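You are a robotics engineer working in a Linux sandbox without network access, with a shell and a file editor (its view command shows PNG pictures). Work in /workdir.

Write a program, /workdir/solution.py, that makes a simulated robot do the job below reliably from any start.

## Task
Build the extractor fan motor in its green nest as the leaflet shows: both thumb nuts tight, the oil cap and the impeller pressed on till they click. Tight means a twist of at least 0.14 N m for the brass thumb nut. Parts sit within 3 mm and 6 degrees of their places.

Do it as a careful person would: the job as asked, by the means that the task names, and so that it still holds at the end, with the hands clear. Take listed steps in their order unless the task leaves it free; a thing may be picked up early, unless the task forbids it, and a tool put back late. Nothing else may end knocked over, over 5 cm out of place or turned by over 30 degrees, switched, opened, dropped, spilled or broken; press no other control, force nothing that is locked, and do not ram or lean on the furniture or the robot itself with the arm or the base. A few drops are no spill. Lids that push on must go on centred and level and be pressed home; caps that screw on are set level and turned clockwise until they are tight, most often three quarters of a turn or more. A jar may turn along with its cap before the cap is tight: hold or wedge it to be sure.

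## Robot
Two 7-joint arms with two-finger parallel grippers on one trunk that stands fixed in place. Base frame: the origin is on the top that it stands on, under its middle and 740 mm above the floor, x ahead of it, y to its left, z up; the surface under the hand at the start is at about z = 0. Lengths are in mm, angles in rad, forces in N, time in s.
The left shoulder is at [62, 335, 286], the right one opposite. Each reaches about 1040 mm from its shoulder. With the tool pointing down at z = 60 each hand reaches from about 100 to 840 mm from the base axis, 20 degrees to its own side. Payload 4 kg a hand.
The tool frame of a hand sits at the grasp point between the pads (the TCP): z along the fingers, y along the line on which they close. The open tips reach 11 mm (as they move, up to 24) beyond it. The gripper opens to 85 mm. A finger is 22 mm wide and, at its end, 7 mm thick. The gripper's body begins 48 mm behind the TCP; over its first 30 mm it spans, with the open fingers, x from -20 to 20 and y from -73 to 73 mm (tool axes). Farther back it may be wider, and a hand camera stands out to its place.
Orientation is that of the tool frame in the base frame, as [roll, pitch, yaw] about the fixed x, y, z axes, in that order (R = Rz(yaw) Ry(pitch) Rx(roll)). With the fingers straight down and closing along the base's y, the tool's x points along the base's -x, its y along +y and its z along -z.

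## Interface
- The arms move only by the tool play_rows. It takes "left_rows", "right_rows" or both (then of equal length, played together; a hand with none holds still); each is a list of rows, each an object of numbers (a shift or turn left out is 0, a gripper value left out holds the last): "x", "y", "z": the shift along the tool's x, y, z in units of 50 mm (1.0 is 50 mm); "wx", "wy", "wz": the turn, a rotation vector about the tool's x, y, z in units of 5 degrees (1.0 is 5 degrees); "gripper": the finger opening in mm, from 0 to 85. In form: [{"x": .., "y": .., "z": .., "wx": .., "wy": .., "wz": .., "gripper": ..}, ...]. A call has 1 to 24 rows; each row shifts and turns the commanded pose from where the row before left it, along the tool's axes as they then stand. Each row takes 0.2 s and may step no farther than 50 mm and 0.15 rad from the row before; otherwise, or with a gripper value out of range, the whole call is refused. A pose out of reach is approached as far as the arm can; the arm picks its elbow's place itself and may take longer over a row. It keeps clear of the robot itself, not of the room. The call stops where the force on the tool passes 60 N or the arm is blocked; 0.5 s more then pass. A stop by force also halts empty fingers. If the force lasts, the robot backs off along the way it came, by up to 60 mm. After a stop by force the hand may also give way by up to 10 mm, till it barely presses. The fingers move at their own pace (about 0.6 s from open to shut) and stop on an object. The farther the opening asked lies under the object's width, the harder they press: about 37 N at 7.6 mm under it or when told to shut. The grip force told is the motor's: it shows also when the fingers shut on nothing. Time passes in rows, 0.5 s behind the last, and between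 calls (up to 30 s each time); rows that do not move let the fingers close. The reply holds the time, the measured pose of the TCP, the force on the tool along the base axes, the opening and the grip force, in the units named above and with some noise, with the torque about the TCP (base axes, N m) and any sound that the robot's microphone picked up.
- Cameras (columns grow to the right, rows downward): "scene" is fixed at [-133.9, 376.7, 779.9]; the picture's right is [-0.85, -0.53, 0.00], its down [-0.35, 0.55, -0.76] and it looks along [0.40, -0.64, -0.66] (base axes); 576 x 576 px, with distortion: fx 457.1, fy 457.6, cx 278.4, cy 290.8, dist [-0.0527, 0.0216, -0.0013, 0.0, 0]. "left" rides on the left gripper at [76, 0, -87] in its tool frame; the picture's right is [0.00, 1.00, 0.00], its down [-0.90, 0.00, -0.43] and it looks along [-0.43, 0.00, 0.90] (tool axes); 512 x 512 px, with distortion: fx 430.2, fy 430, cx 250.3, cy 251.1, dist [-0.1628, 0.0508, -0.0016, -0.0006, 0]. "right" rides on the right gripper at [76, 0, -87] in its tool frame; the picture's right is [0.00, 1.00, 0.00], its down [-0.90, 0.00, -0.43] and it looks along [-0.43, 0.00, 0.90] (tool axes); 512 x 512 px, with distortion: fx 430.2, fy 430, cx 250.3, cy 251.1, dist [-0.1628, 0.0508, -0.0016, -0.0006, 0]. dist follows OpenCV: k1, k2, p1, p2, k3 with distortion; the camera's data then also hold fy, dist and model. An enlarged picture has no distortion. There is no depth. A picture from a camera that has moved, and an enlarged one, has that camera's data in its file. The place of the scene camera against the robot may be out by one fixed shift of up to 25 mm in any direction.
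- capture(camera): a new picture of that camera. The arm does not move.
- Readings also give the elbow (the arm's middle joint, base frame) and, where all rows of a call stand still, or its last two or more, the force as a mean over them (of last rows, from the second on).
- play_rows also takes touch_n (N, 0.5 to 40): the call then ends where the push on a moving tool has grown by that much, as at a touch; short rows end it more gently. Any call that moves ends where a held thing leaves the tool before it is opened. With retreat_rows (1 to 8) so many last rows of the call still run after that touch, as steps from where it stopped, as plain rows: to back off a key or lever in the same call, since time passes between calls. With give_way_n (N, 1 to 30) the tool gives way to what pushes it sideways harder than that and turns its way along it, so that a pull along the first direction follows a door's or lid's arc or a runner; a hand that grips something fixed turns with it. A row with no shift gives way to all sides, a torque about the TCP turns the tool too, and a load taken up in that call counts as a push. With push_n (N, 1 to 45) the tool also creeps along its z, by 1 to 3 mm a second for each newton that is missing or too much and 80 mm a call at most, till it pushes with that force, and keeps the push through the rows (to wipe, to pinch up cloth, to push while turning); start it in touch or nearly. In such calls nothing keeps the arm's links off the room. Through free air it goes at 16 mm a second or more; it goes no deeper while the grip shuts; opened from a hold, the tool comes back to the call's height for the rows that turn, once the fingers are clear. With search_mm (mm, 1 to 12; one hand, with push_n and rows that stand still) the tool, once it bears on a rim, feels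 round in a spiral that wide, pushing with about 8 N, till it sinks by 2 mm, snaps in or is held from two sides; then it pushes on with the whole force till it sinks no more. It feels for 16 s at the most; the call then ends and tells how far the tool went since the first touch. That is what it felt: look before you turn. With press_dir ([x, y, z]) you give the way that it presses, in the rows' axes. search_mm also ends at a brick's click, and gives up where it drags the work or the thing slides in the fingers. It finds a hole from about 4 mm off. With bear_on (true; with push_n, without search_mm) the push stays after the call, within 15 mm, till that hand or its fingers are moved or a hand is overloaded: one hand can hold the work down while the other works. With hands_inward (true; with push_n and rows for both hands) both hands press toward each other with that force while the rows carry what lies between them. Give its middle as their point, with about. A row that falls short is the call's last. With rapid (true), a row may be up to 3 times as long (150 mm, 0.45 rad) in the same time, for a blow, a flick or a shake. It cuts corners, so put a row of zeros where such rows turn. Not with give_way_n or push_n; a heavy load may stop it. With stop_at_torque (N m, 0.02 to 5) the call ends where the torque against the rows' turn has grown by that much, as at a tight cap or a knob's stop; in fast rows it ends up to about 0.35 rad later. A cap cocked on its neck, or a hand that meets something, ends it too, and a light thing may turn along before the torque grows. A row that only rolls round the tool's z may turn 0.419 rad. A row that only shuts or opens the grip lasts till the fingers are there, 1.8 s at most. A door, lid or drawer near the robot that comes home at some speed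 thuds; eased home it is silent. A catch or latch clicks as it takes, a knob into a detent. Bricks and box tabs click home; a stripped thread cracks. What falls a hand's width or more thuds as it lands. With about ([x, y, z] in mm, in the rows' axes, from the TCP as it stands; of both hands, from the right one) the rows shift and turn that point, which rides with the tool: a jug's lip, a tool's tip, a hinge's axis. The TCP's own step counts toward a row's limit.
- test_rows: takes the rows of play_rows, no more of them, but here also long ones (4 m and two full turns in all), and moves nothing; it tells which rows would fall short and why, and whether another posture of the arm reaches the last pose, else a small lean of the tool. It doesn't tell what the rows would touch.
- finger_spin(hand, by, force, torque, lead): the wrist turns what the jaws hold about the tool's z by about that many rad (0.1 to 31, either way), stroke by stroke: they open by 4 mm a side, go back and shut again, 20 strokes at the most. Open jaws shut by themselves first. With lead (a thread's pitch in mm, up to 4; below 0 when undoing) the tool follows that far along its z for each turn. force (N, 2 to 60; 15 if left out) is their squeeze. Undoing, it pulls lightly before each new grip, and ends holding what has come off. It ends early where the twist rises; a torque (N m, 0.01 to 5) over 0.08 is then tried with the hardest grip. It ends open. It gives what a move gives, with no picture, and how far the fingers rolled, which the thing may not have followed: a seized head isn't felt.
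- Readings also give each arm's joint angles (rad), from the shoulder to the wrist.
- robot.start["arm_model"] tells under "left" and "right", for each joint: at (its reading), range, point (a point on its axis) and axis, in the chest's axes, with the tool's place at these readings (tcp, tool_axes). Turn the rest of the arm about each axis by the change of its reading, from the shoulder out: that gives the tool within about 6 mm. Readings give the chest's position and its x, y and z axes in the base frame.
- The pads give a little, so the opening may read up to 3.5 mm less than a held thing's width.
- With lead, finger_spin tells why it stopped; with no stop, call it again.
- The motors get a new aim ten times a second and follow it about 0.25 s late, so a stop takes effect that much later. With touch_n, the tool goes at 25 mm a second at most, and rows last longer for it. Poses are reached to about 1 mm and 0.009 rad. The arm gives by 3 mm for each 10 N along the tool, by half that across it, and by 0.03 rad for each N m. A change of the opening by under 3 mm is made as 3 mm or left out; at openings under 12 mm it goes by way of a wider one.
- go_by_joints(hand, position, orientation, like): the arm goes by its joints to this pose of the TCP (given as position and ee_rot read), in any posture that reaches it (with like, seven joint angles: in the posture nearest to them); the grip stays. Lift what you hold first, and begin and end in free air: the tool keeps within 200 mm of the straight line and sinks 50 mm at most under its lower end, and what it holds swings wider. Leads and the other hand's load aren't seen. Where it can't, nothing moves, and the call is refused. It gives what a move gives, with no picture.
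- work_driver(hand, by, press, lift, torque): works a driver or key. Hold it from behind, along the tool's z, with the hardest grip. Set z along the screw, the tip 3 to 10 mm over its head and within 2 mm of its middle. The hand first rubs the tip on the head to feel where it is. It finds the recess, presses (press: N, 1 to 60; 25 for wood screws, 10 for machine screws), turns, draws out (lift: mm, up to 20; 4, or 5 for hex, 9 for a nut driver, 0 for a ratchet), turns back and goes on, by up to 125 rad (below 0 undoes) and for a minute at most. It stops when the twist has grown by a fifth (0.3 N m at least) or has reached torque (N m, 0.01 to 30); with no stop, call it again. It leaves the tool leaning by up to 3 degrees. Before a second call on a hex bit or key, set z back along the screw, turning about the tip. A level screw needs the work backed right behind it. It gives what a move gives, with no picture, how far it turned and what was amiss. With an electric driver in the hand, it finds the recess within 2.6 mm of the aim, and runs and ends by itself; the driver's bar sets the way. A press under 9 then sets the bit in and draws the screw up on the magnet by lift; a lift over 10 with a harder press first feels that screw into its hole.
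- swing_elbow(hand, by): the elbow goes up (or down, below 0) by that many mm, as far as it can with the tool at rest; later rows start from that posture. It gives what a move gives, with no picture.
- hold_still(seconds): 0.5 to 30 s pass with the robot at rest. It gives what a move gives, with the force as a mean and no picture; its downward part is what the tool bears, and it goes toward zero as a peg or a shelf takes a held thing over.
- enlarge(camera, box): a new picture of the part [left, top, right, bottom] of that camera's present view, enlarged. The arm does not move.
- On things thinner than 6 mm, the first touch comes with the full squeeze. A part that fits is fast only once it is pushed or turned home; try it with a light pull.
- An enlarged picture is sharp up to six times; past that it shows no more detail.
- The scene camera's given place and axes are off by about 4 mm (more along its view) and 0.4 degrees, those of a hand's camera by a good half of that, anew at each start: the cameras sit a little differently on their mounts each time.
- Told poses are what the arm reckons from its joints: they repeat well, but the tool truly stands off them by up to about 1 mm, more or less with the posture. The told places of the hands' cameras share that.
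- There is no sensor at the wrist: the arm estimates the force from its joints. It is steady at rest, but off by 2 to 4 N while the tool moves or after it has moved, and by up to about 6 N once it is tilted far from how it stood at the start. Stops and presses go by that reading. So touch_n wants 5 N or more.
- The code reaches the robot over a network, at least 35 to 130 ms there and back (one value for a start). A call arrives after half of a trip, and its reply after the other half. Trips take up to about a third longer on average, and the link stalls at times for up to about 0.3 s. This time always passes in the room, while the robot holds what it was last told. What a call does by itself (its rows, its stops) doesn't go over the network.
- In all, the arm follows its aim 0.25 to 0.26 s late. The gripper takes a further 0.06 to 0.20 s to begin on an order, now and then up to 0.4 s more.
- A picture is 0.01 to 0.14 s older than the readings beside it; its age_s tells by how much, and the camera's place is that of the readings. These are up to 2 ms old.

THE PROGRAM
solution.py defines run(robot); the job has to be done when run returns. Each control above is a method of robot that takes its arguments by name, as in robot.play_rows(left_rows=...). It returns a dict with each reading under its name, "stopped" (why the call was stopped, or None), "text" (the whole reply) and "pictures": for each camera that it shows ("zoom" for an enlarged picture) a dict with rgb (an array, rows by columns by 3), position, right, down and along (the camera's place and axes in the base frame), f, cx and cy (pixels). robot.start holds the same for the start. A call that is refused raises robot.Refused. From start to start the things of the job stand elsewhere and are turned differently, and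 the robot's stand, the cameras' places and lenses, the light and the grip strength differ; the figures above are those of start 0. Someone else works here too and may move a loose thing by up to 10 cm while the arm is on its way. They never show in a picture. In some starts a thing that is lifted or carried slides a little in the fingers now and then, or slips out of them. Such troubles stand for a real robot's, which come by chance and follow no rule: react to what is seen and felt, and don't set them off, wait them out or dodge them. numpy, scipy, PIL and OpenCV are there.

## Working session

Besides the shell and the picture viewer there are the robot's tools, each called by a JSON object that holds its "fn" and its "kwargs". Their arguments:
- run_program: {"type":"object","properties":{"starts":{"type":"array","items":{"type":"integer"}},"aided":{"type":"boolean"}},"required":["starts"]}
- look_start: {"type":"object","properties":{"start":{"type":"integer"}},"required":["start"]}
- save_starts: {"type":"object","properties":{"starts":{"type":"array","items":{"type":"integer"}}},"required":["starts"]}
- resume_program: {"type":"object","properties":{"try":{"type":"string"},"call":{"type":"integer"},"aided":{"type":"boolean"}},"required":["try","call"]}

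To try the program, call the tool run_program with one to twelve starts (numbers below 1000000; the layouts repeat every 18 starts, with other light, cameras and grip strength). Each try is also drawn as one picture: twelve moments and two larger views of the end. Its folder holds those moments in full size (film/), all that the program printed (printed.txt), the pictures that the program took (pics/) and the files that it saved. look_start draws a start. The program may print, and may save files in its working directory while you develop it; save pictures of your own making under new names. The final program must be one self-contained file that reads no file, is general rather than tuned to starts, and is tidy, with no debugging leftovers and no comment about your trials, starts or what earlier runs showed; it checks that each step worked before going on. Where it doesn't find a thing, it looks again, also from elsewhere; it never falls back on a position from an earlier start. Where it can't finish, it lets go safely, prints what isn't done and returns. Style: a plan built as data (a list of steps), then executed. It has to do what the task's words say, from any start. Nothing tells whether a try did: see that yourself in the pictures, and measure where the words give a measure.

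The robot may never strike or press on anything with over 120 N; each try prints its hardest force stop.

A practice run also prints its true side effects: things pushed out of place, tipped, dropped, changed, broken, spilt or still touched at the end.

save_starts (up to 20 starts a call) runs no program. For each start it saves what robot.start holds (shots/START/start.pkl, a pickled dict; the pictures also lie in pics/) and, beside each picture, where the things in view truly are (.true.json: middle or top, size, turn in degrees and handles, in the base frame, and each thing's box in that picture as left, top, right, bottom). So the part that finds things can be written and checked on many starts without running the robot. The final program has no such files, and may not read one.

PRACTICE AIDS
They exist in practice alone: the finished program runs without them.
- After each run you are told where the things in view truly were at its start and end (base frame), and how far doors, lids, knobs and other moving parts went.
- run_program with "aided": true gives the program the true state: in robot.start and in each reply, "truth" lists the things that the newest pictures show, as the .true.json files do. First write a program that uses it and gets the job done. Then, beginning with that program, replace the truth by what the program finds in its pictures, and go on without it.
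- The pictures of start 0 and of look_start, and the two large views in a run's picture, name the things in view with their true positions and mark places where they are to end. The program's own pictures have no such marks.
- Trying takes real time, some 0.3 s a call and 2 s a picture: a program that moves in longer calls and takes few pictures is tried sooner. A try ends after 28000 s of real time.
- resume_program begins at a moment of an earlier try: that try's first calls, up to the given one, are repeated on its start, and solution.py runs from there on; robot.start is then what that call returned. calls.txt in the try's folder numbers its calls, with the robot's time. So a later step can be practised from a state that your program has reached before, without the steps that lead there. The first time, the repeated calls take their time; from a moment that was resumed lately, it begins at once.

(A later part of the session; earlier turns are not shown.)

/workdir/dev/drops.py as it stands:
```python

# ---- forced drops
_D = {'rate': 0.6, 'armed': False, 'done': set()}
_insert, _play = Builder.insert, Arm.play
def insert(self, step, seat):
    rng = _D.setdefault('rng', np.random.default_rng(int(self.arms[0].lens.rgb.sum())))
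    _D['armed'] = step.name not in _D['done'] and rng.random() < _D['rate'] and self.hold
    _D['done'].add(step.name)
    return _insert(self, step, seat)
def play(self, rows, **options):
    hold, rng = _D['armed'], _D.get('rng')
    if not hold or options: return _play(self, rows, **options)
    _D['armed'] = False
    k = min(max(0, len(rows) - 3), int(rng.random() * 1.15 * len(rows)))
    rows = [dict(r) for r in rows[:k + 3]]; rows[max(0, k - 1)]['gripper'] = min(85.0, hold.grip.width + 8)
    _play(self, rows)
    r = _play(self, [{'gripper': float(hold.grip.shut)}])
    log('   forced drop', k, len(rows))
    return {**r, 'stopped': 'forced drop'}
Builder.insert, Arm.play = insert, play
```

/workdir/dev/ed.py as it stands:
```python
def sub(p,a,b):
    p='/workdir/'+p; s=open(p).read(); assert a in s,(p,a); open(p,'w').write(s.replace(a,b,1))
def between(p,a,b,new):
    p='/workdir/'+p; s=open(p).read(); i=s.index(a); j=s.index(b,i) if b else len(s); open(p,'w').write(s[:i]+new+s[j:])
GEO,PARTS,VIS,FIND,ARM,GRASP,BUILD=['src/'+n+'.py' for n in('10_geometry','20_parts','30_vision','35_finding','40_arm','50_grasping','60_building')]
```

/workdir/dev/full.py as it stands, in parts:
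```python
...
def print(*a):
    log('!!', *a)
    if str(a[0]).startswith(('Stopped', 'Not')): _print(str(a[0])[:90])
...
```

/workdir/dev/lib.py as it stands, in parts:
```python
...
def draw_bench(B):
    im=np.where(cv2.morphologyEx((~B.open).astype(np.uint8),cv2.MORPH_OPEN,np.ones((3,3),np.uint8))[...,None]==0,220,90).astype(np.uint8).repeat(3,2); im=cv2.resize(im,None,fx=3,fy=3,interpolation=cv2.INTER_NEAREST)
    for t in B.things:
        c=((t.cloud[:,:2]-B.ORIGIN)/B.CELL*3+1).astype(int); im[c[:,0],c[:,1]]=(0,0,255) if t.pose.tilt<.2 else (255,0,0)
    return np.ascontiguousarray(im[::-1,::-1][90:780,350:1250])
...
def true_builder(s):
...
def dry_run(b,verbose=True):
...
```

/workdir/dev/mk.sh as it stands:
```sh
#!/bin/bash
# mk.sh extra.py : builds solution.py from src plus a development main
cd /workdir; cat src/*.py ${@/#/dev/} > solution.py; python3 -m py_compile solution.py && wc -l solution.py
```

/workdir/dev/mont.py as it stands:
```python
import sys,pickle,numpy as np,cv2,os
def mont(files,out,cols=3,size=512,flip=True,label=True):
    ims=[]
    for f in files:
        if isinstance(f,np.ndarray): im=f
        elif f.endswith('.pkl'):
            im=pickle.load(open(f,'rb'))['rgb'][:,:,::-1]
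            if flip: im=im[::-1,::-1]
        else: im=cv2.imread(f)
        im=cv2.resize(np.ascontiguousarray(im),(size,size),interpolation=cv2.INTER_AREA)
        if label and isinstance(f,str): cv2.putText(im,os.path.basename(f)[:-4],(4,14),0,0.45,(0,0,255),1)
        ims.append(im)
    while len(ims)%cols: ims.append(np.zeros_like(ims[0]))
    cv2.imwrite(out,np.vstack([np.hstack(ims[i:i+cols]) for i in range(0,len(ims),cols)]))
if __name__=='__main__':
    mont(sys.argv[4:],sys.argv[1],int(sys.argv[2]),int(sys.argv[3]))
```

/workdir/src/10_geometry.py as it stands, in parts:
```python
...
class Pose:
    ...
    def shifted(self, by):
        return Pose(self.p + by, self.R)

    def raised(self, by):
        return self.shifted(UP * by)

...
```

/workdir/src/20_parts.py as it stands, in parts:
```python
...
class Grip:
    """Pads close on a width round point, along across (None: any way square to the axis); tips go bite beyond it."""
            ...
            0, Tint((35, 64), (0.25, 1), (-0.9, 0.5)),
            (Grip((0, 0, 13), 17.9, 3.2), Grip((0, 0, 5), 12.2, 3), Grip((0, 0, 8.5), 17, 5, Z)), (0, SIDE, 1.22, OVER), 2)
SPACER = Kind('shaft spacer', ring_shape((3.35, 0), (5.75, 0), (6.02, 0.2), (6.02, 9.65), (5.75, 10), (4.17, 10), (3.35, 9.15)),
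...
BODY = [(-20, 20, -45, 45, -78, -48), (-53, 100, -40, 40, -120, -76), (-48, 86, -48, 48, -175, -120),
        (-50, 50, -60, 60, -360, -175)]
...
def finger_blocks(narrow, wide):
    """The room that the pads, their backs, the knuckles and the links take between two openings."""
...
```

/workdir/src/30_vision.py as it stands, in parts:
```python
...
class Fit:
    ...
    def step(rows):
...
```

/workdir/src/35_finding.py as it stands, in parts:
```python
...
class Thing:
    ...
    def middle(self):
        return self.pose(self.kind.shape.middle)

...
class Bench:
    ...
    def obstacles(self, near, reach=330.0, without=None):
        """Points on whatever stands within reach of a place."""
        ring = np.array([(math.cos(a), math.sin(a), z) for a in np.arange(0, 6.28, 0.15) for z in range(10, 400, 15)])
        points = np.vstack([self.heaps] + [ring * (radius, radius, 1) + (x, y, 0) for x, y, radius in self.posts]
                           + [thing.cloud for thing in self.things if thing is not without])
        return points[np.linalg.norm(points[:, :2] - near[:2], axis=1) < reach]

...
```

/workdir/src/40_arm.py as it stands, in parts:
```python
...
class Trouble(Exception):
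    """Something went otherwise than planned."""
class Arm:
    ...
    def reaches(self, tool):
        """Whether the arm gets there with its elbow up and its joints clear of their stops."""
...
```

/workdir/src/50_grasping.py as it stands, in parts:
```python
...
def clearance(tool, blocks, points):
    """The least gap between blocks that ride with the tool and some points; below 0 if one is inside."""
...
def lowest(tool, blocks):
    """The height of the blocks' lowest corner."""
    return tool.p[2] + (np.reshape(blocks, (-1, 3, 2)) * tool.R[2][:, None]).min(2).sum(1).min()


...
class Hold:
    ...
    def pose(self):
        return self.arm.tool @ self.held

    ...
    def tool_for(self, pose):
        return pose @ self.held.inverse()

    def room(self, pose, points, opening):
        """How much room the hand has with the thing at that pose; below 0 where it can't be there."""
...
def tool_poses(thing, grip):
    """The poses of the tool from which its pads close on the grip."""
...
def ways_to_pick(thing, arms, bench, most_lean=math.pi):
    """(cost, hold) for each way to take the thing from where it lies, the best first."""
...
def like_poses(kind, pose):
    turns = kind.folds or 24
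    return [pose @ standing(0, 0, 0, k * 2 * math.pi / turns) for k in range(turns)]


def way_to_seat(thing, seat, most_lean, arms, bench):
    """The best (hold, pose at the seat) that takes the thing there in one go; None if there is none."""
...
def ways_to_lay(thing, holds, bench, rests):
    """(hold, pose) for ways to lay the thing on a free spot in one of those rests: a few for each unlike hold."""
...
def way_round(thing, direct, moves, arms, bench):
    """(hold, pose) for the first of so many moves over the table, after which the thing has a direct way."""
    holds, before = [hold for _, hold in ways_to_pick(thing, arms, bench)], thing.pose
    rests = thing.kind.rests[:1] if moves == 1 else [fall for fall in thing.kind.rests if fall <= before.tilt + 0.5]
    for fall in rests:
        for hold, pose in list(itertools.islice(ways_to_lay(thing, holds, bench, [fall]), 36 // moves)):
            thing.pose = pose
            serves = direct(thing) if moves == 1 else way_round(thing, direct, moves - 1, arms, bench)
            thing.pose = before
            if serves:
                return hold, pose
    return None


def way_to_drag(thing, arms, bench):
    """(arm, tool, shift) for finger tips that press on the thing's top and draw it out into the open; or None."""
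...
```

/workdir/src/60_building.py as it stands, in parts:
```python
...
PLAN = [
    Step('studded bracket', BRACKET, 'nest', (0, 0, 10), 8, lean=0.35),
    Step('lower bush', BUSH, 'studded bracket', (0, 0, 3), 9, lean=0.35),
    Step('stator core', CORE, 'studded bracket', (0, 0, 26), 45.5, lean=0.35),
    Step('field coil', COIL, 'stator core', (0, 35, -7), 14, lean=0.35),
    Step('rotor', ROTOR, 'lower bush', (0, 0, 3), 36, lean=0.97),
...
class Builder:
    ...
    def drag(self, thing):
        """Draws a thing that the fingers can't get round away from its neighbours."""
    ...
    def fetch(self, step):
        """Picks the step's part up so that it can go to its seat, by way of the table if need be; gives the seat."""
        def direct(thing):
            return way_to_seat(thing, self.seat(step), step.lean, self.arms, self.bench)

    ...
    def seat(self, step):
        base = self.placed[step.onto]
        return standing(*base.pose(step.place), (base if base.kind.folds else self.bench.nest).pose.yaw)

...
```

```bash
cd /workdir/dev && cat > x.py <<'EOF'
from ed import *
sub(PARTS,"Grip((0, 0, 13), 17.9, 3.2)","Grip((0, 0, 13.4), 17.9, 3.0)")
sub(GRASP,"""            thing.pose = pose
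            serves = direct(thing) if moves == 1 else way_round(thing, direct, moves - 1, arms, bench)
            thing.pose = before
            if serves:
                return hold, pose
""","""            try:
                thing.pose = pose
                if direct(thing) if moves == 1 else way_round(thing, direct, moves - 1, arms, bench):
                    return hold, pose
            finally:
                thing.pose = before
""")
sub(BUILD,"""        def direct(thing):
            return way_to_seat""","""        tries = itertools.count()

        def direct(thing):
            if next(tries) > 250:
                raise Trouble(f'there is no way to bring the {step.name} to its place')
            return way_to_seat""")
EOF
python3 x.py && cd .. && dev/mk.sh dbg.py full.py && export OMP_NUM_THREADS=1 && (time timeout 300 python3 dev/smoke.py 16 2 0.01) 2>&1 | tail -20; cat dev/t27.py; cat dev/lib.py
```

```text
2094 solution.py
!! stator core: the right arm was stopped:             the held thing left
!! stator core: the right arm was stopped:             the held thing left
!! oil cap: the right arm was stopped:             the held thing left
!! oil cap: the right arm was stopped:             the held thing left
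!! The motor is built.

real	0m35.544s
user	0m35.405s
sys	0m0.084s
"""planner dry run with one part lying in every rest pose"""
from lib import *
rng=np.random.default_rng(int(sys.argv[2]) if len(sys.argv)>2 else 0)
for name,falls in (('studded bracket',[1.68,-1.68]),('lower bush',[SIDE,1.22,OVER]),('field coil',[SIDE,-1.9]),('rotor',[SIDE,1.75]),('spacer',[SIDE]),('bridge bracket',[SIDE,1.4,OVER]),('first thumb nut',[SIDE,OVER]),('felt ring',[SIDE]),('oil cap',[SIDE,OVER])):
  for fall in falls:
    out=[]
    for rep in range(2):
        b=true_builder(int(sys.argv[1])); B=b.bench
        for step in PLAN:
            t=[t for t in B.loose if t.kind is step.kind][0]
            if step.name==name: break
            B.loose.remove(t); t.pose=b.seat(step); B.built.append(t); b.placed[step.name]=t
        others=[o for o in B.loose if o.kind is t.kind and o is not t]; B.loose.remove(t)
        while True:
            t.pose=standing(*(B.nest.middle[:2]+rng.uniform(-150,150,2)),0,rng.uniform(0,6.3))@t.kind.resting(fall); pts=B.obstacles(t.middle)
            if np.linalg.norm(pts[:,None,:2]-t.cloud[None,::7,:2],axis=2).min()>3: break
        B.loose.append(t); s=[]
        def pick(thing,hold): B.loose.remove(thing); b.hold=hold; s.append(f'{hold.arm.side[0]}{math.degrees(hold.lean):.0f}g{hold.kind.grips.index(hold.grip)}')
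        def lay_down(pose): B.loose.append(Thing(b.hold.kind,pose)); s.append(f'>{math.degrees(pose.tilt):.0f}^{B.loose[-1].cloud[:,2].min():.0f} '); b.hold=None
        b.pick,b.lay_down=pick,lay_down; b.locate=lambda kind:[x for x in B.loose if x.kind is kind and x not in others]; t0=time.time()
        try: b.fetch(step)
        except Trouble as e: s.append(f'FAIL {t.middle.round()} gap {np.linalg.norm(pts[:,None,:2]-t.cloud[None,::7,:2],axis=2).min():.0f} picks {len(ways_to_pick(t,b.arms,B))}')
        out.append(''.join(s)+f' ({time.time()-t0:.0f}s)')
    print(name,round(math.degrees(fall)),' | '.join(out),flush=True)
import sys,pickle,json,glob,time,os
for _f in sorted(glob.glob('/workdir/src/*.py')): exec(compile(open(_f).read(),_f,'exec'))
from mont import mont
np.set_printoptions(precision=2,suppress=True,linewidth=200)
def load(f): return pickle.load(open(f,'rb'))
def over(view,bodies,covers=(),z=1,col=(255,0,255),im=None):
    if im is None: im=cv2.resize(np.ascontiguousarray(view.rgb[:,:,::-1]),None,fx=z,fy=z,interpolation=cv2.INTER_CUBIC)
    pts,_=view.visible(bodies,covers)
    for u in (view.project(pts)+.5)*z-.5:
        i,j=int(round(u[0])),int(round(u[1])); im[j:j+1+(z>1),i:i+1+(z>1)]=col
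    return im
def pic(path):
    d=json.load(open(path.replace('.png','.json'))); d={k:(np.array(v) if isinstance(v,list) else v) for k,v in d.items()}
    d['rgb']=cv2.imread(path)[:,:,::-1].copy(); return d
CAM0=Pose([76,0,-87],np.array([[0,1,0],[-0.9022,0,-0.4313],[-0.4313,0,0.9022]]).T)
def bright(im,g=.6): return (255*(im/255.)**g).astype(np.uint8)
def kept(f):
    d=load(f); v=View(dict(rgb=d['rgb'],position=d['p'],right=d['R'][:,0],down=d['R'][:,1],along=d['R'][:,2],f=d['f'],cx=d['c'][0],cy=d['c'][1]))
    if 'tool' in d: v.tool=Pose(*d['tool']); v.covers=[(fingers_shape(round(d['w'],1)),v.tool)]
    v.more=d; return v
NAMES={'studded bracket':BRACKET,'bronze bush':BUSH,'stator core':CORE,'field coil':COIL,'small cage rotor':ROTOR,'shaft spacer':SPACER,'bridge bracket':BRIDGE,'felt oil ring':FELT,'brass thumb nut':NUT,'oil cap':CAP,'impeller':IMPELLER,'rotor block':BLOCK}
def truth(s):
    out=[]
    for f in glob.glob(f'/workdir/shots/{s%18}/pics/*.true.json'):
        for t in json.load(open(f))['things']:
            if t['name'] in NAMES and not any(np.linalg.norm(np.subtract(t['centre'],c))<3 for _,c in out): out.append((NAMES[t['name']],np.array(t['centre'])))
    b={0:(470,-105),1:(470,-105),8:(470,-105),9:(470,-105),15:(470,-105),5:(520,-355),10:(470,-505),11:(470,-305)}.get(s%18,(520,-255) if s%18 in(6,7,13,16) else (520,-155))
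    return out+[(NEST,np.array([b[0]-144+12.5,b[1]-51,17]))]
def survey(s):
    d=sorted(glob.glob(f'/workdir/runs/*_start{s}/sv0.pkl'))[-1][:-7]
    return [kept(f) for f in sorted(glob.glob(d+'sv*.pkl'))]
def draw_bench(B):
    im=np.where(cv2.morphologyEx((~B.open).astype(np.uint8),cv2.MORPH_OPEN,np.ones((3,3),np.uint8))[...,None]==0,220,90).astype(np.uint8).repeat(3,2); im=cv2.resize(im,None,fx=3,fy=3,interpolation=cv2.INTER_NEAREST)
    for t in B.things:
        c=((t.cloud[:,:2]-B.ORIGIN)/B.CELL*3+1).astype(int); im[c[:,0],c[:,1]]=(0,0,255) if t.pose.tilt<.2 else (255,0,0)
    return np.ascontiguousarray(im[::-1,::-1][90:780,350:1250])
def compare(B,s):
    T=truth(s); out=[]
    for t in B.things:
        d=min([np.linalg.norm((t.middle-c)[:2]) for k,c in T if k is t.kind]+[999])
        if d>6 or t.pose.tilt>.2: out.append(f'ODD {t.kind.name} {t.middle.round()} tilt {t.pose.tilt:.2f} d={d:.0f}')
    return out+[f'missing {k.name}' for k in KINDS if B.missing(k)]
class Mock:
    def __init__(s,n): s.start=load(f'/workdir/shots/{n%18}/start.pkl')
def builder(s,views=None):
    b=Builder(Mock(s)); f=f'/workdir/tmp/bench{s}.pkl'
    if views is None and os.path.exists(f):
        d=load(f); K={k.name:k for k in KINDS}; B=b.bench
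        B.open,B.heaps,B.used=d['open'],d['heaps'],d['used']
        for n,p,R in d['things']:
            t=Thing(K[n],Pose(p,R))
            if K[n] is NEST: B.nest=t
            else: B.loose.append(t)
    else:
        B=b.bench; B.update(views or survey(s))
        pickle.dump(dict(open=B.open,heaps=B.heaps,used=B.used,things=[(t.kind.name,t.pose.p,t.pose.R) for t in B.things]),open(f,'wb'))
    b.placed['nest']=b.bench.nest
    return b
def truth_full(s):
    out=[]
    for f in glob.glob(f'/workdir/shots/{s%18}/pics/*.true.json'):
        for t in json.load(open(f))['things']:
            if t['name'] in NAMES and not any(np.linalg.norm(np.subtract(t['centre'],o['centre']))<3 for o in out): out.append(t)
    return out
def true_builder(s):
    b=Builder(Mock(s)); B=b.bench
    for o in truth_full(s):
        k=NAMES[o['name']]; rest=k.resting(SIDE if o['tilt']>45 else 0); P=standing(0,0,0,math.radians(o['yaw']))@rest
        P=P.shifted([*(np.array(o['centre'])-P(k.shape.middle))[:2],0]); B.loose.append(Thing(k,P))
    c=[c for k,c in truth(s) if k is NEST][0]
    B.nest=Thing(NEST,standing(c[0]-12.5,c[1],0,-math.pi/2)); b.placed['nest']=B.nest
    B.used=np.array([t.middle[:2] for t in B.things])
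    g=B.ground; B.open=(g[...,0]>-20)&(g[...,0]<c[0]+225)&(g[...,1]<160)&(abs(g[...,1]-(c[1]-250))>8)
    unknown=(~B.open).astype(np.uint8); depth=cv2.distanceTransform(unknown,cv2.DIST_L2,5)*B.CELL
    tops=(g+np.clip(1.6*depth,22,290)[...,None]*UP)[::2,::2]; B.heaps=tops[(depth[::2,::2]>0)&(depth[::2,::2]<220)]
    return b
def dry_run(b,verbose=True):
    out=[]
    def pick(thing,hold):
        b.bench.loose.remove(thing); b.hold=hold; out.append(f'{hold.arm.side[0]}{math.degrees(hold.lean):.0f}'+('' if hold.grip is hold.kind.grips[0] else '*'))
    def lay_down(pose):
        b.bench.loose.append(Thing(b.hold.kind,pose)); b.hold=None; out.append('>')
    b.pick,b.lay_down=pick,lay_down
    def locate(kind): return [t for t in b.bench.loose if t.kind is kind]
    b.locate=locate
    for step in PLAN:
        out.append(' '+step.name.split()[-1][:4]+':'); t0=time.time()
        try: seat=b.fetch(step)
        except (Trouble,IndexError) as e: out.append('FAIL'); seat=b.seat(step)
        if time.time()-t0>4: out.append(f'({time.time()-t0:.0f}s)')
        t=Thing(step.kind,seat); b.bench.built.append(t); b.placed[step.name]=t; b.hold=None
    return ''.join(out)
def state(path):
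    names={}
    for k in KINDS:
        names[('kind',k.name)]=k
        for i,x in enumerate(k.grips): names[('grip',k.name,i)]=x
    for s in PLAN: names[('step',s.name)]=s
    class U(pickle.Unpickler):
        def persistent_load(self,k): return globals()[k[1]] if k[0]=='class' else names.get(k)
    b=U(open(path,'rb')).load(); b.bench.ground=Bench([]).ground; return b
```

```bash
cd /workdir/dev && export OMP_NUM_THREADS=1 && cat > t28.py <<'EOF'
from lib import *
for s in map(int,sys.argv[1:]): print(s,dry_run(true_builder(s)),flush=True)
EOF
(timeout 500 python3 t28.py 0 1 2 3 4 5 6 7 8 > ../tmp/a.txt 2>&1 &); timeout 500 python3 t28.py 9 10 11 12 13 14 15 16 17; sleep 5; cat ../tmp/a.txt; cd .. && dev/mk.sh dbg.py full.py drops.py
```

```text
9  brac:r35*>r0 bush:r0 core:r0 coil:l0 roto:r10 spac:l0 brac:r0 nut:r0 nut:r35>r0 bush:r0 ring:r0 cap:r18>r0 impe:r0
10  brac:r18* bush:r0 core:r0 coil:r0 roto:r0 spac:r0 brac:r0 nut:r0 nut:r0 bush:r26>r0 ring:r10>r0 cap:r0 impe:r0
11  brac:FAIL bush:r0 core:r18 coil:r0>r0 roto:r0 spac:r0 brac:l18 nut:r0 nut:r10>r0 bush:FAIL ring:r35>r0 cap:r0 impe:r0
12  brac:r0* bush:r0 core:r0 coil:r0 roto:r0 spac:r10>r0 brac:l18* nut:l0 nut:r0 bush:r0 ring:l0 cap:r0 impe:r0
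13  brac:r10* bush:r0 core:r0 coil:r0 roto:r0 spac:r45>r0 brac:r0 nut:r26>r0 nut:r10>r0 bush:r0 ring:r55>r0 cap:r26>r0 impe:r0
14  brac:r18* bush:r0 core:r0 coil:r0 roto:r10 spac:l0 brac:l10 nut:r0 nut:r0 bush:r0 ring:r0 cap:r0 impe:r0
0  brac:r0 bush:r0 core:r0 coil:r35>r0 roto:r0 spac:r0 brac:r18 nut:l0 nut:r0 bush:r0 ring:r0 cap:l0 impe:r0
1  brac:r10* bush:r0 core:r10 coil:r0 roto:r0 spac:r26>r0 brac:r0 nut:l0 nut:r35>r0 bush:r18>r0 ring:r35>r0 cap:r0 impe:r0
2  brac:l18* bush:r0 core:r0 coil:r0 roto:r0 spac:r0 brac:r0 nut:r0 nut:r18>r0 bush:r0 ring:r0 cap:r10>r0 impe:r0
3  brac:r0* bush:r10 core:r0 coil:r35>l0 roto:r0 spac:r0 brac:r35>r0 nut:r0 nut:r26>r0 bush:r0 ring:r0 cap:r0 impe:r0
4  brac:l10* bush:r0 core:r0 coil:l0 roto:r0 spac:l0 brac:r0* nut:r0 nut:r18>r0 bush:r0 ring:r0 cap:r0 impe:r0
5  brac:r0* bush:r0 core:r18*>r0 coil:r0 roto:r0 spac:r0 brac:r0 nut:r55>r0 nut:r10>r0 bush:r18>r0 ring:r0 cap:r26>r0 impe:r0
6  brac:r0 bush:l10 core:r0 coil:r26>r0 roto:r0 spac:r45>r0 brac:r0 nut:r0 nut:r0 bush:r35>r0 ring:r0 cap:r35>r0 impe:r0
7  brac:r0 bush:l10 core:r0 coil:r0 roto:r0 spac:r0 brac:r10 nut:r0 nut:l0 bush:r35>r0 ring:r0 cap:FAIL impe:r0
2114 solution.pyTraceback (most recent call last):
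  File "/workdir/src/40_arm.py", line 37, in send
    return getattr(self.robot, control)(**arguments)
           ~~~~~~~^^^^^^^^^^^^^^^^^^^^^
AttributeError: 'Mock' object has no attribute 'play_rows'

During handling of the above exception, another exception occurred:

Traceback (most recent call last):
  File "/workdir/dev/t28.py", line 2, in <module>
    for s in map(int,sys.argv[1:]): print(s,dry_run(true_builder(s)),flush=True)
                                            ~~~~~~~^^^^^^^^^^^^^^^^^
  File "/workdir/dev/lib.py", line 88, in dry_run
    try: seat=b.fetch(step)
              ~~~~~~~^^^^^^
  File "/workdir/src/60_building.py", line 285, in fetch
    self.drag(things[0])
    ~~~~~~~~~^^^^^^^^^^^
  File "/workdir/src/60_building.py", line 254, in drag
    self.travel(arm, tool.raised(45), TIP_GAP)
    ~~~~~~~~~~~^^^^^^^^^^^^^^^^^^^^^^^^^^^^^^^
  File "/workdir/src/60_building.py", line 88, in travel
    arm.go(*[tool.raised(height - tool.p[2]) for tool, height in zip(route, heights)][::2], goal,
    ~~~~~~^^^^^^^^^^^^^^^^^^^^^^^^^^^^^^^^^^^^^^^^^^^^^^^^^^^^^^^^^^^^^^^^^^^^^^^^^^^^^^^^^^^^^^^
  File "/workdir/src/40_arm.py", line 82, in go
    reply = self.follow(way, **options)
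  File "/workdir/src/40_arm.py", line 71, in follow
    reply = self.play(rows[first:first + 24], **options)
  File "/workdir/src/40_arm.py", line 48, in play
    return self.read(self.send('play_rows', **{f'{self.side}_rows': rows}, **options))
                     ~~~~~~~~~^^^^^^^^^^^^^^^^^^^^^^^^^^^^^^^^^^^^^^^^^^^^^^^^^^^^^^^
  File "/workdir/src/40_arm.py", line 38, in send
    except self.robot.Refused as refusal:
           ^^^^^^^^^^^^^^^^^^
AttributeError: 'Mock' object has no attribute 'Refused'
```

```bash
cd /workdir/dev && export OMP_NUM_THREADS=1 && cat > x.py <<'EOF'
from ed import *
sub('dev/lib.py',"    b.pick,b.lay_down=pick,lay_down\n    def locate","""    def drag(thing):
        way=way_to_drag(thing,b.arms,b.bench)
        if way is None: raise Trouble('no drag')
        thing.pose=thing.pose.shifted(.75*way[2]); out.append('DRAG')
    b.pick,b.lay_down,b.drag=pick,lay_down,drag
    def locate""")
sub('dev/lib.py',"out.append('FAIL'); seat","out.append(f'FAIL({e})'); seat")
EOF
python3 x.py; (timeout 500 python3 t28.py 7 8 17 > ../tmp/a.txt 2>&1 &); timeout 500 python3 t28.py 11 15 16; sleep 5; cat ../tmp/a.txt
cat > t29.py <<'EOF'
from lib import *
ims=[]
for s in map(int,sys.argv[1:]):
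    b=true_builder(s); ims.append(draw_bench(b.bench)[150:600,250:900]); print(s,[(t.kind.name,t.middle[:2].round().tolist()) for t in b.bench.things])
cv2.imwrite('/workdir/tmp/m.png',np.vstack([np.hstack(ims[:2]),np.hstack(ims[2:])]))
EOF
python3 t29.py 7 8 11 15
```

```text
11  brac:FAIL(list index out of range) bush:r0 core:r18 coil:r0>r0 roto:r0 spac:r0 brac:l18 nut:r0 nut:r10>r0 bush:FAIL(list index out of range) ring:r35>r0 cap:r0 impe:r0
15  brac:r0 bush:l0 core:r26>r0 coil:r0 roto:r0 spac:DRAGr0(8s) brac:l18 nut:r0 nut:r0 bush:r0 ring:r0 cap:r18>r0 impe:r0
16  brac:r0 bush:r0 core:r35>r0 coil:r10>r0 roto:r0 spac:r0 brac:r0 nut:r0 nut:r0 bush:r0 ring:r0 cap:r26>r0 impe:r0
7  brac:r0 bush:l10 core:r0 coil:r0 roto:r0 spac:r0 brac:r10 nut:r0 nut:l0 bush:r35>r0 ring:r0 cap:FAIL(list index out of range) impe:r0
8  brac:r0 bush:r0 core:r35>r0 coil:r0 roto:r0 spac:r0 brac:r18 nut:r0 nut:r0 bush:r0 ring:r0 cap:l10>l0 impe:r0
17  brac:r0 bush:r0 core:r0 coil:r0 roto:r0 spac:r0 brac:r18 nut:r0 nut:r18>r0 bush:r10>r0 ring:r0 cap:r35>r0 impe:r0
7 [('nest', [388.0, -306.0]), ('studded bracket', [247.0, -34.0]), ('bronze bush', [154.0, -278.0]), ('stator core', [342.0, -164.0]), ('field coil', [359.0, -73.0]), ('rotor', [245.0, -121.0]), ('shaft spacer', [499.0, -303.0]), ('bridge bracket', [239.0, -442.0]), ('bronze bush', [193.0, -218.0]), ('felt ring', [462.0, -158.0]), ('thumb nut', [547.0, -315.0]), ('thumb nut', [302.0, -292.0]), ('impeller', [451.0, -473.0]), ('rotor block', [520.0, -255.0])]
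8 [('nest', [338.0, -156.0]), ('studded bracket', [230.0, 25.0]), ('bronze bush', [161.0, -101.0]), ('stator core', [98.0, -189.0]), ('field coil', [460.0, 52.0]), ('rotor', [426.0, -12.0]), ('shaft spacer', [343.0, 18.0]), ('bridge bracket', [203.0, -225.0]), ('bronze bush', [311.0, -305.0]), ('felt ring', [490.0, -347.0]), ('thumb nut', [226.0, -140.0]), ('thumb nut', [307.0, -44.0]), ('oil cap', [265.0, -185.0]), ('impeller', [482.0, -231.0]), ('rotor block', [470.0, -105.0])]
11 [('nest', [338.0, -356.0]), ('bronze bush', [435.0, -236.0]), ('stator core', [214.0, -188.0]), ('field coil', [327.0, -126.0]), ('rotor', [501.0, -551.0]), ('shaft spacer', [380.0, -213.0]), ('bridge bracket', [178.0, -314.0]), ('felt ring', [255.0, -316.0]), ('thumb nut', [257.0, -450.0]), ('thumb nut', [376.0, -559.0]), ('oil cap', [311.0, -192.0]), ('impeller', [479.0, -436.0]), ('rotor block', [470.0, -305.0])]
15 [('nest', [338.0, -156.0]), ('studded bracket', [288.0, -51.0]), ('bronze bush', [153.0, 73.0]), ('stator core', [106.0, -156.0]), ('field coil', [405.0, 19.0]), ('rotor', [214.0, -131.0]), ('shaft spacer', [258.0, -157.0]), ('bridge bracket', [125.0, -251.0]), ('bronze bush', [242.0, 104.0]), ('felt ring', [413.0, -144.0]), ('thumb nut', [350.0, -257.0]), ('thumb nut', [368.0, -355.0]), ('oil cap', [211.0, -268.0]), ('impeller', [448.0, -238.0]), ('rotor block', [470.0, -105.0])]
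```

View /workdir/tmp/m.png

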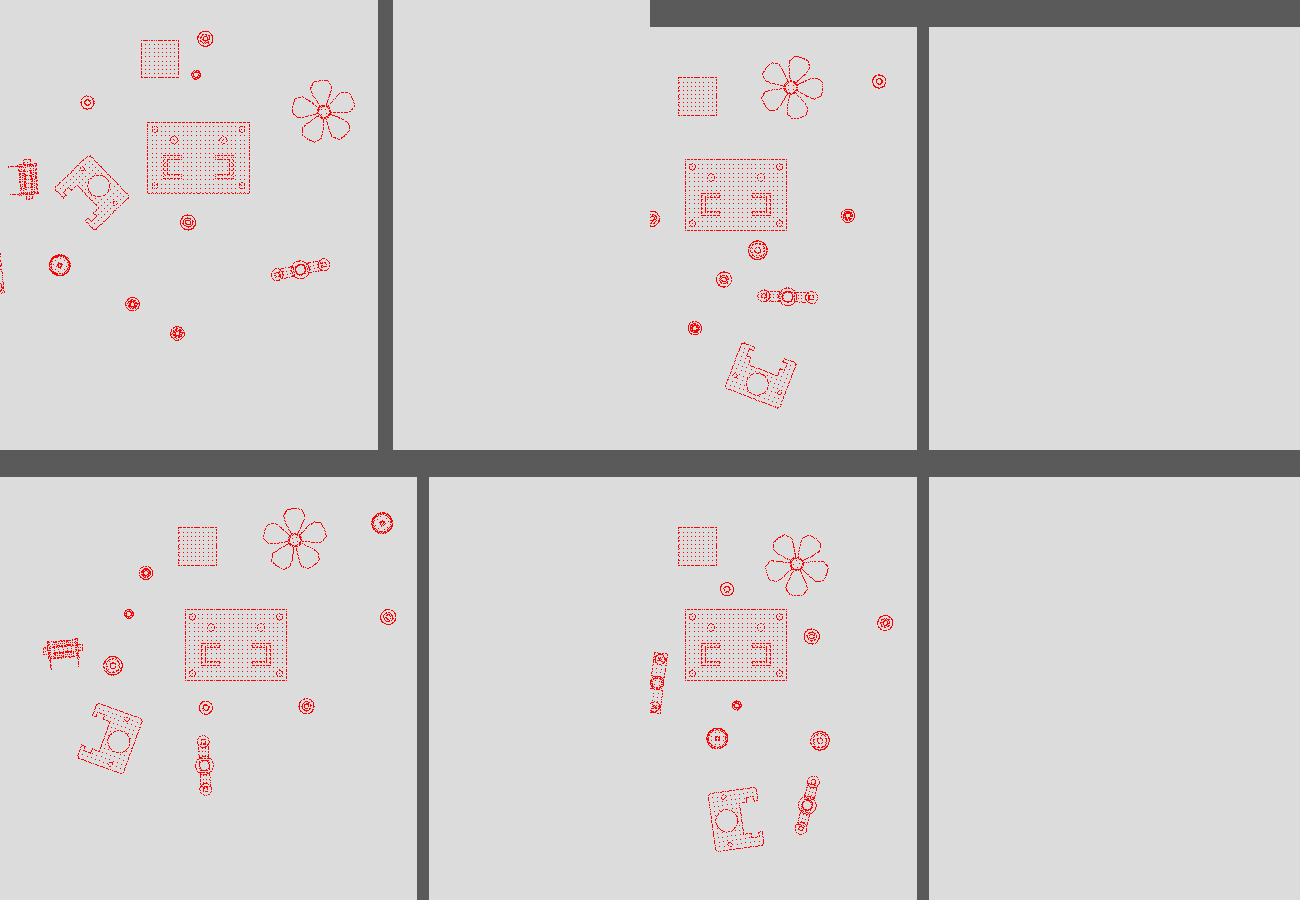

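```bash
cd /workdir/dev && export OMP_NUM_THREADS=1 && cat > t30.py <<'EOF'
from lib import *
b=true_builder(15); B=b.bench
for step in PLAN:
    t=[t for t in B.loose if t.kind is step.kind][0]
    if step.name=='spacer': break
    B.loose.remove(t); t.pose=b.seat(step); B.built.append(t); b.placed[step.name]=t
W=ways_to_pick(t,b.arms,B); print(len(W))
for c,h in W[:12]: print(round(c,1),h.arm.side,round(math.degrees(h.lean)),h.kind.grips.index(h.grip),h.opening,h.held.p)
pts=B.obstacles(t.middle,without=t)
for tool in tool_poses(t,t.kind.grips[0]):
    if tool.R[2,2]<-.999:
        f=finger_blocks(12,18); print([a.reaches(tool) for a in b.arms],[a.reaches(tool.raised(80)) for a in b.arms],round(clearance(tool,f,pts),1),round(clearance(tool,BODY,pts),1),round(lowest(tool,f),1),tool.R[:,0],tool.p)
print(len(list(ways_to_lay(t,[h for c,h in W],B,[0]))))
EOF
python3 t30.py
```

```text
69
3.4 right 0 0 18 [ 0.   0.  26.3]
3.6 right 0 0 24 [ 0.   0.  26.3]
3.6 right 0 0 24 [ 0.   0.  26.3]
3.8 right 0 0 18 [ 0.   0.  26.3]
4.0 right 0 0 18 [ 0.   0.  26.3]
4.1 right 10 0 24 [ 3.82  0.   27.09]
4.2 right 0 0 18 [ 0.   0.  26.3]
4.2 right 10 0 18 [ 3.82  0.   27.09]
4.5 right 0 0 18 [ 0.   0.  26.3]
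4.6 right 18 0 24 [ 6.95  0.   27.19]
4.6 right 10 0 24 [-3.82  0.   27.09]
4.8 right 10 0 24 [ 3.82  0.   27.09]
[np.True_, np.True_] [np.True_, np.True_] 7.0 4.7 2.0 [-0.9   0.44  0.  ] [ 258.  -157.    26.3]
[np.True_, np.True_] [np.True_, np.True_] 16.6 10.6 2.0 [-0.98  0.19  0.  ] [ 258.  -157.    26.3]
[np.True_, np.True_] [np.True_, np.True_] 19.8 11.9 2.0 [-1.   -0.07 -0.  ] [ 258.  -157.    26.3]
[False, np.True_] [False, np.True_] 13.9 8.7 2.0 [-0.95 -0.33 -0.  ] [ 258.  -157.    26.3]
[False, np.True_] [False, np.True_] 6.0 0.9 2.0 [-0.83 -0.56 -0.  ] [ 258.  -157.    26.3]
[False, np.True_] [False, np.True_] 5.6 7.8 2.0 [-0.66 -0.75 -0.  ] [ 258.  -157.    26.3]
[False, np.True_] [False, np.True_] 3.0 12.7 2.0 [-0.44 -0.9  -0.  ] [ 258.  -157.    26.3]
[np.True_, np.True_] [np.True_, np.True_] 1.6 18.6 2.0 [-0.19 -0.98 -0.  ] [ 258.  -157.    26.3]
[np.True_, np.True_] [np.True_, np.True_] 2.9 18.3 2.0 [ 0.07 -1.    0.  ] [ 258.  -157.    26.3]
[np.True_, np.True_] [np.True_, np.True_] 0.2 16.7 2.0 [ 0.33 -0.95  0.  ] [ 258.  -157.    26.3]
[np.True_, np.True_] [np.True_, np.True_] 4.3 13.9 2.0 [ 0.56 -0.83  0.  ] [ 258.  -157.    26.3]
[np.True_, np.True_] [np.True_, np.True_] 6.0 2.5 2.0 [ 0.75 -0.66  0.  ] [ 258.  -157.    26.3]
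[np.True_, np.True_] [np.True_, np.True_] 7.0 -8.7 2.0 [ 0.9  -0.44  0.  ] [ 258.  -157.    26.3]
[np.True_, np.True_] [np.True_, np.True_] 16.6 -8.7 2.0 [ 0.98 -0.19  0.  ] [ 258.  -157.    26.3]
[np.True_, np.True_] [np.True_, np.True_] 19.8 -8.7 2.0 [1.   0.07 0.  ] [ 258.  -157.    26.3]
[np.True_, np.True_] [np.True_, np.True_] 13.9 -8.7 2.0 [0.95 0.33 0.  ] [ 258.  -157.    26.3]
[np.True_, np.True_] [np.True_, np.True_] 6.0 -5.8 2.0 [0.83 0.56 0.  ] [ 258.  -157.    26.3]
[np.True_, np.True_] [np.True_, np.True_] 5.6 7.8 2.0 [0.66 0.75 0.  ] [ 258.  -157.    26.3]
[np.True_, np.True_] [np.True_, np.True_] 3.0 12.7 2.0 [0.44 0.9  0.  ] [ 258.  -157.    26.3]
[np.True_, np.True_] [np.True_, np.True_] 1.6 18.6 2.0 [0.19 0.98 0.  ] [ 258.  -157.    26.3]
[np.True_, False] [np.True_, False] 2.9 18.3 2.0 [-0.07  1.    0.  ] [ 258.  -157.    26.3]
[np.True_, False] [np.True_, False] 0.2 16.7 2.0 [-0.33  0.95  0.  ] [ 258.  -157.    26.3]
[np.True_, False] [np.True_, False] 4.3 13.9 2.0 [-0.56  0.83  0.  ] [ 258.  -157.    26.3]
[np.True_, False] [np.True_, False] 6.0 2.5 2.0 [-0.75  0.66  0.  ] [ 258.  -157.    26.3]
192
```

```bash
cd /workdir/dev && export OMP_NUM_THREADS=1 && cat > t30.py <<'EOF'
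from lib import *
b=true_builder(15); B=b.bench
P=PLAN[:]; del PLAN[5:]; print(dry_run(b)); step=P[5]
t=[t for t in B.loose if t.kind is step.kind][0]
W=ways_to_pick(t,b.arms,B); print(len(W), way_to_seat(t,b.seat(step),step.lean,b.arms,B))
pts=B.obstacles(b.seat(step).p,without=t); h=W[0][1]
print([round(h.room(p,pts,16),1) for p in like_poses(t.kind,b.seat(step))])
for x in B.built: print(x.kind.name,x.pose.p,round(math.degrees(x.pose.yaw)))
for p in like_poses(t.kind,b.seat(step))[:12]:
    tool=h.tool_for(p); print([round(clearance(tool,finger_blocks(12,16),x.cloud),1) for x in B.built],tool.R[:,1])
EOF
python3 t30.py
```

```text
 brac:r0 bush:l0 core:r26>r0 coil:r0 roto:r0
0 NoneTraceback (most recent call last):
  File "/workdir/dev/t30.py", line 6, in <module>
    pts=B.obstacles(b.seat(step).p,without=t); h=W[0][1]
                                                 ~^^^
IndexError: list index out of range
```

```bash
cd /workdir/dev && export OMP_NUM_THREADS=1 && cat > t30.py <<'EOF'
from lib import *
b=true_builder(15); B=b.bench
P=PLAN[:]; del PLAN[5:]; print(dry_run(b)); step=P[5]
t=[t for t in B.loose if t.kind is step.kind][0]
print([(x.kind.name,x.middle.round().tolist()) for x in B.things])
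for tool in list(tool_poses(t,t.kind.grips[0]))[::13][:13]:
    print([(x.kind.name,round(c,1)) for x in B.things if (c:=clearance(tool,finger_blocks(12,18)+BODY,x.cloud))<6],tool.R[:,1])
EOF
python3 t30.py
```

```text
 brac:r0 bush:l0 core:r26>r0 coil:r0 roto:r0
[('nest', [338.0, -156.0, 18.0]), ('studded bracket', [326.0, -156.0, 46.0]), ('bronze bush', [326.0, -156.0, 22.0]), ('stator core', [314.0, -156.0, 44.0]), ('field coil', [285.0, -156.0, 46.0]), ('rotor', [326.0, -156.0, 64.0]), ('shaft spacer', [258.0, -157.0, 5.0]), ('bridge bracket', [125.0, -251.0, 14.0]), ('bronze bush', [242.0, 104.0, 8.0]), ('felt ring', [413.0, -144.0, 4.0]), ('thumb nut', [350.0, -257.0, 10.0]), ('thumb nut', [368.0, -355.0, 10.0]), ('oil cap', [211.0, -268.0, 10.0]), ('impeller', [448.0, -238.0, 12.0]), ('rotor block', [470.0, -105.0, 10.0])]
[('stator core', -4.9), ('field coil', -6.1), ('rotor', 4.8), ('shaft spacer', -0.0)] [0.44 0.9  0.  ]
[('stator core', 0.7), ('field coil', -6.6), ('shaft spacer', -0.0)] [0.19 0.98 0.  ]
[('stator core', 3.5), ('field coil', -7.0), ('shaft spacer', -0.0)] [-0.07  1.    0.  ]
[('stator core', -2.5), ('field coil', -7.0), ('shaft spacer', -0.0)] [-0.33  0.95  0.  ]
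[('stator core', -7.0), ('field coil', -7.3), ('rotor', 0.9), ('shaft spacer', 0.0)] [-0.56  0.83  0.  ]
[('stator core', -7.0), ('field coil', -8.9), ('shaft spacer', 0.0)] [-0.75  0.66  0.  ]
[('stator core', -7.0), ('field coil', -9.3), ('rotor', 3.0), ('shaft spacer', -0.0)] [-0.9   0.44  0.  ]
[('stator core', -0.9), ('field coil', -9.3), ('rotor', 3.0), ('shaft spacer', 0.0)] [-0.98  0.19  0.  ]
[('stator core', 2.5), ('field coil', -9.3), ('rotor', 3.0), ('shaft spacer', -0.0)] [-1.   -0.07  0.  ]
[('stator core', -1.8), ('field coil', -9.3), ('rotor', 3.0), ('shaft spacer', -0.0)] [-0.95 -0.33  0.  ]
[('stator core', -7.0), ('field coil', -9.3), ('rotor', 4.3), ('shaft spacer', 0.1)] [-0.83 -0.56  0.  ]
[('stator core', -7.0), ('field coil', -8.8), ('rotor', 2.4), ('shaft spacer', 0.0)] [-0.66 -0.75  0.  ]
[('stator core', -4.9), ('field coil', -6.1), ('rotor', -8.7), ('shaft spacer', -0.0)] [-0.44 -0.9   0.  ]
```

```bash
cd /workdir/dev && export OMP_NUM_THREADS=1 && sed -i 's/t=Thing(step.kind,seat); b.bench.built/t=Thing(step.kind,b.seat(step)); b.bench.built/' lib.py && python3 t28.py 15 8 && cd .. && dev/mk.sh dbg.py full.py drops.py && timeout 400 python3 dev/smoke.py 5 3 0.0 2>&1 | tail -12
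```

```text
15  brac:r0 bush:l0 core:l18 coil:r0 roto:r0 spac:r0 brac:l18 nut:r0 nut:r0 bush:r0 ring:r0 cap:r18>r0 impe:r0
8  brac:r0 bush:r0 core:r35>r0 coil:r0 roto:r0 spac:r0 brac:r18 nut:r0 nut:r0 bush:r0 ring:r0 cap:r0 impe:r0
2114 solution.py
!! second thumb nut: no thumb nut is to be seen
!! second thumb nut: no thumb nut is to be seen
!! second thumb nut: no thumb nut is to be seen
!! second thumb nut: no thumb nut is to be seen
!! second thumb nut: no thumb nut is to be seen
!! second thumb nut: no thumb nut is to be seen
!! Stopped: the second thumb nut could not be built in.
!! Not built in: second thumb nut, upper bush, felt ring, oil cap, impeller.
Stopped: the second thumb nut could not be built in.
Not built in: second thumb nut, upper bush, felt ring, oil cap, impeller.
```

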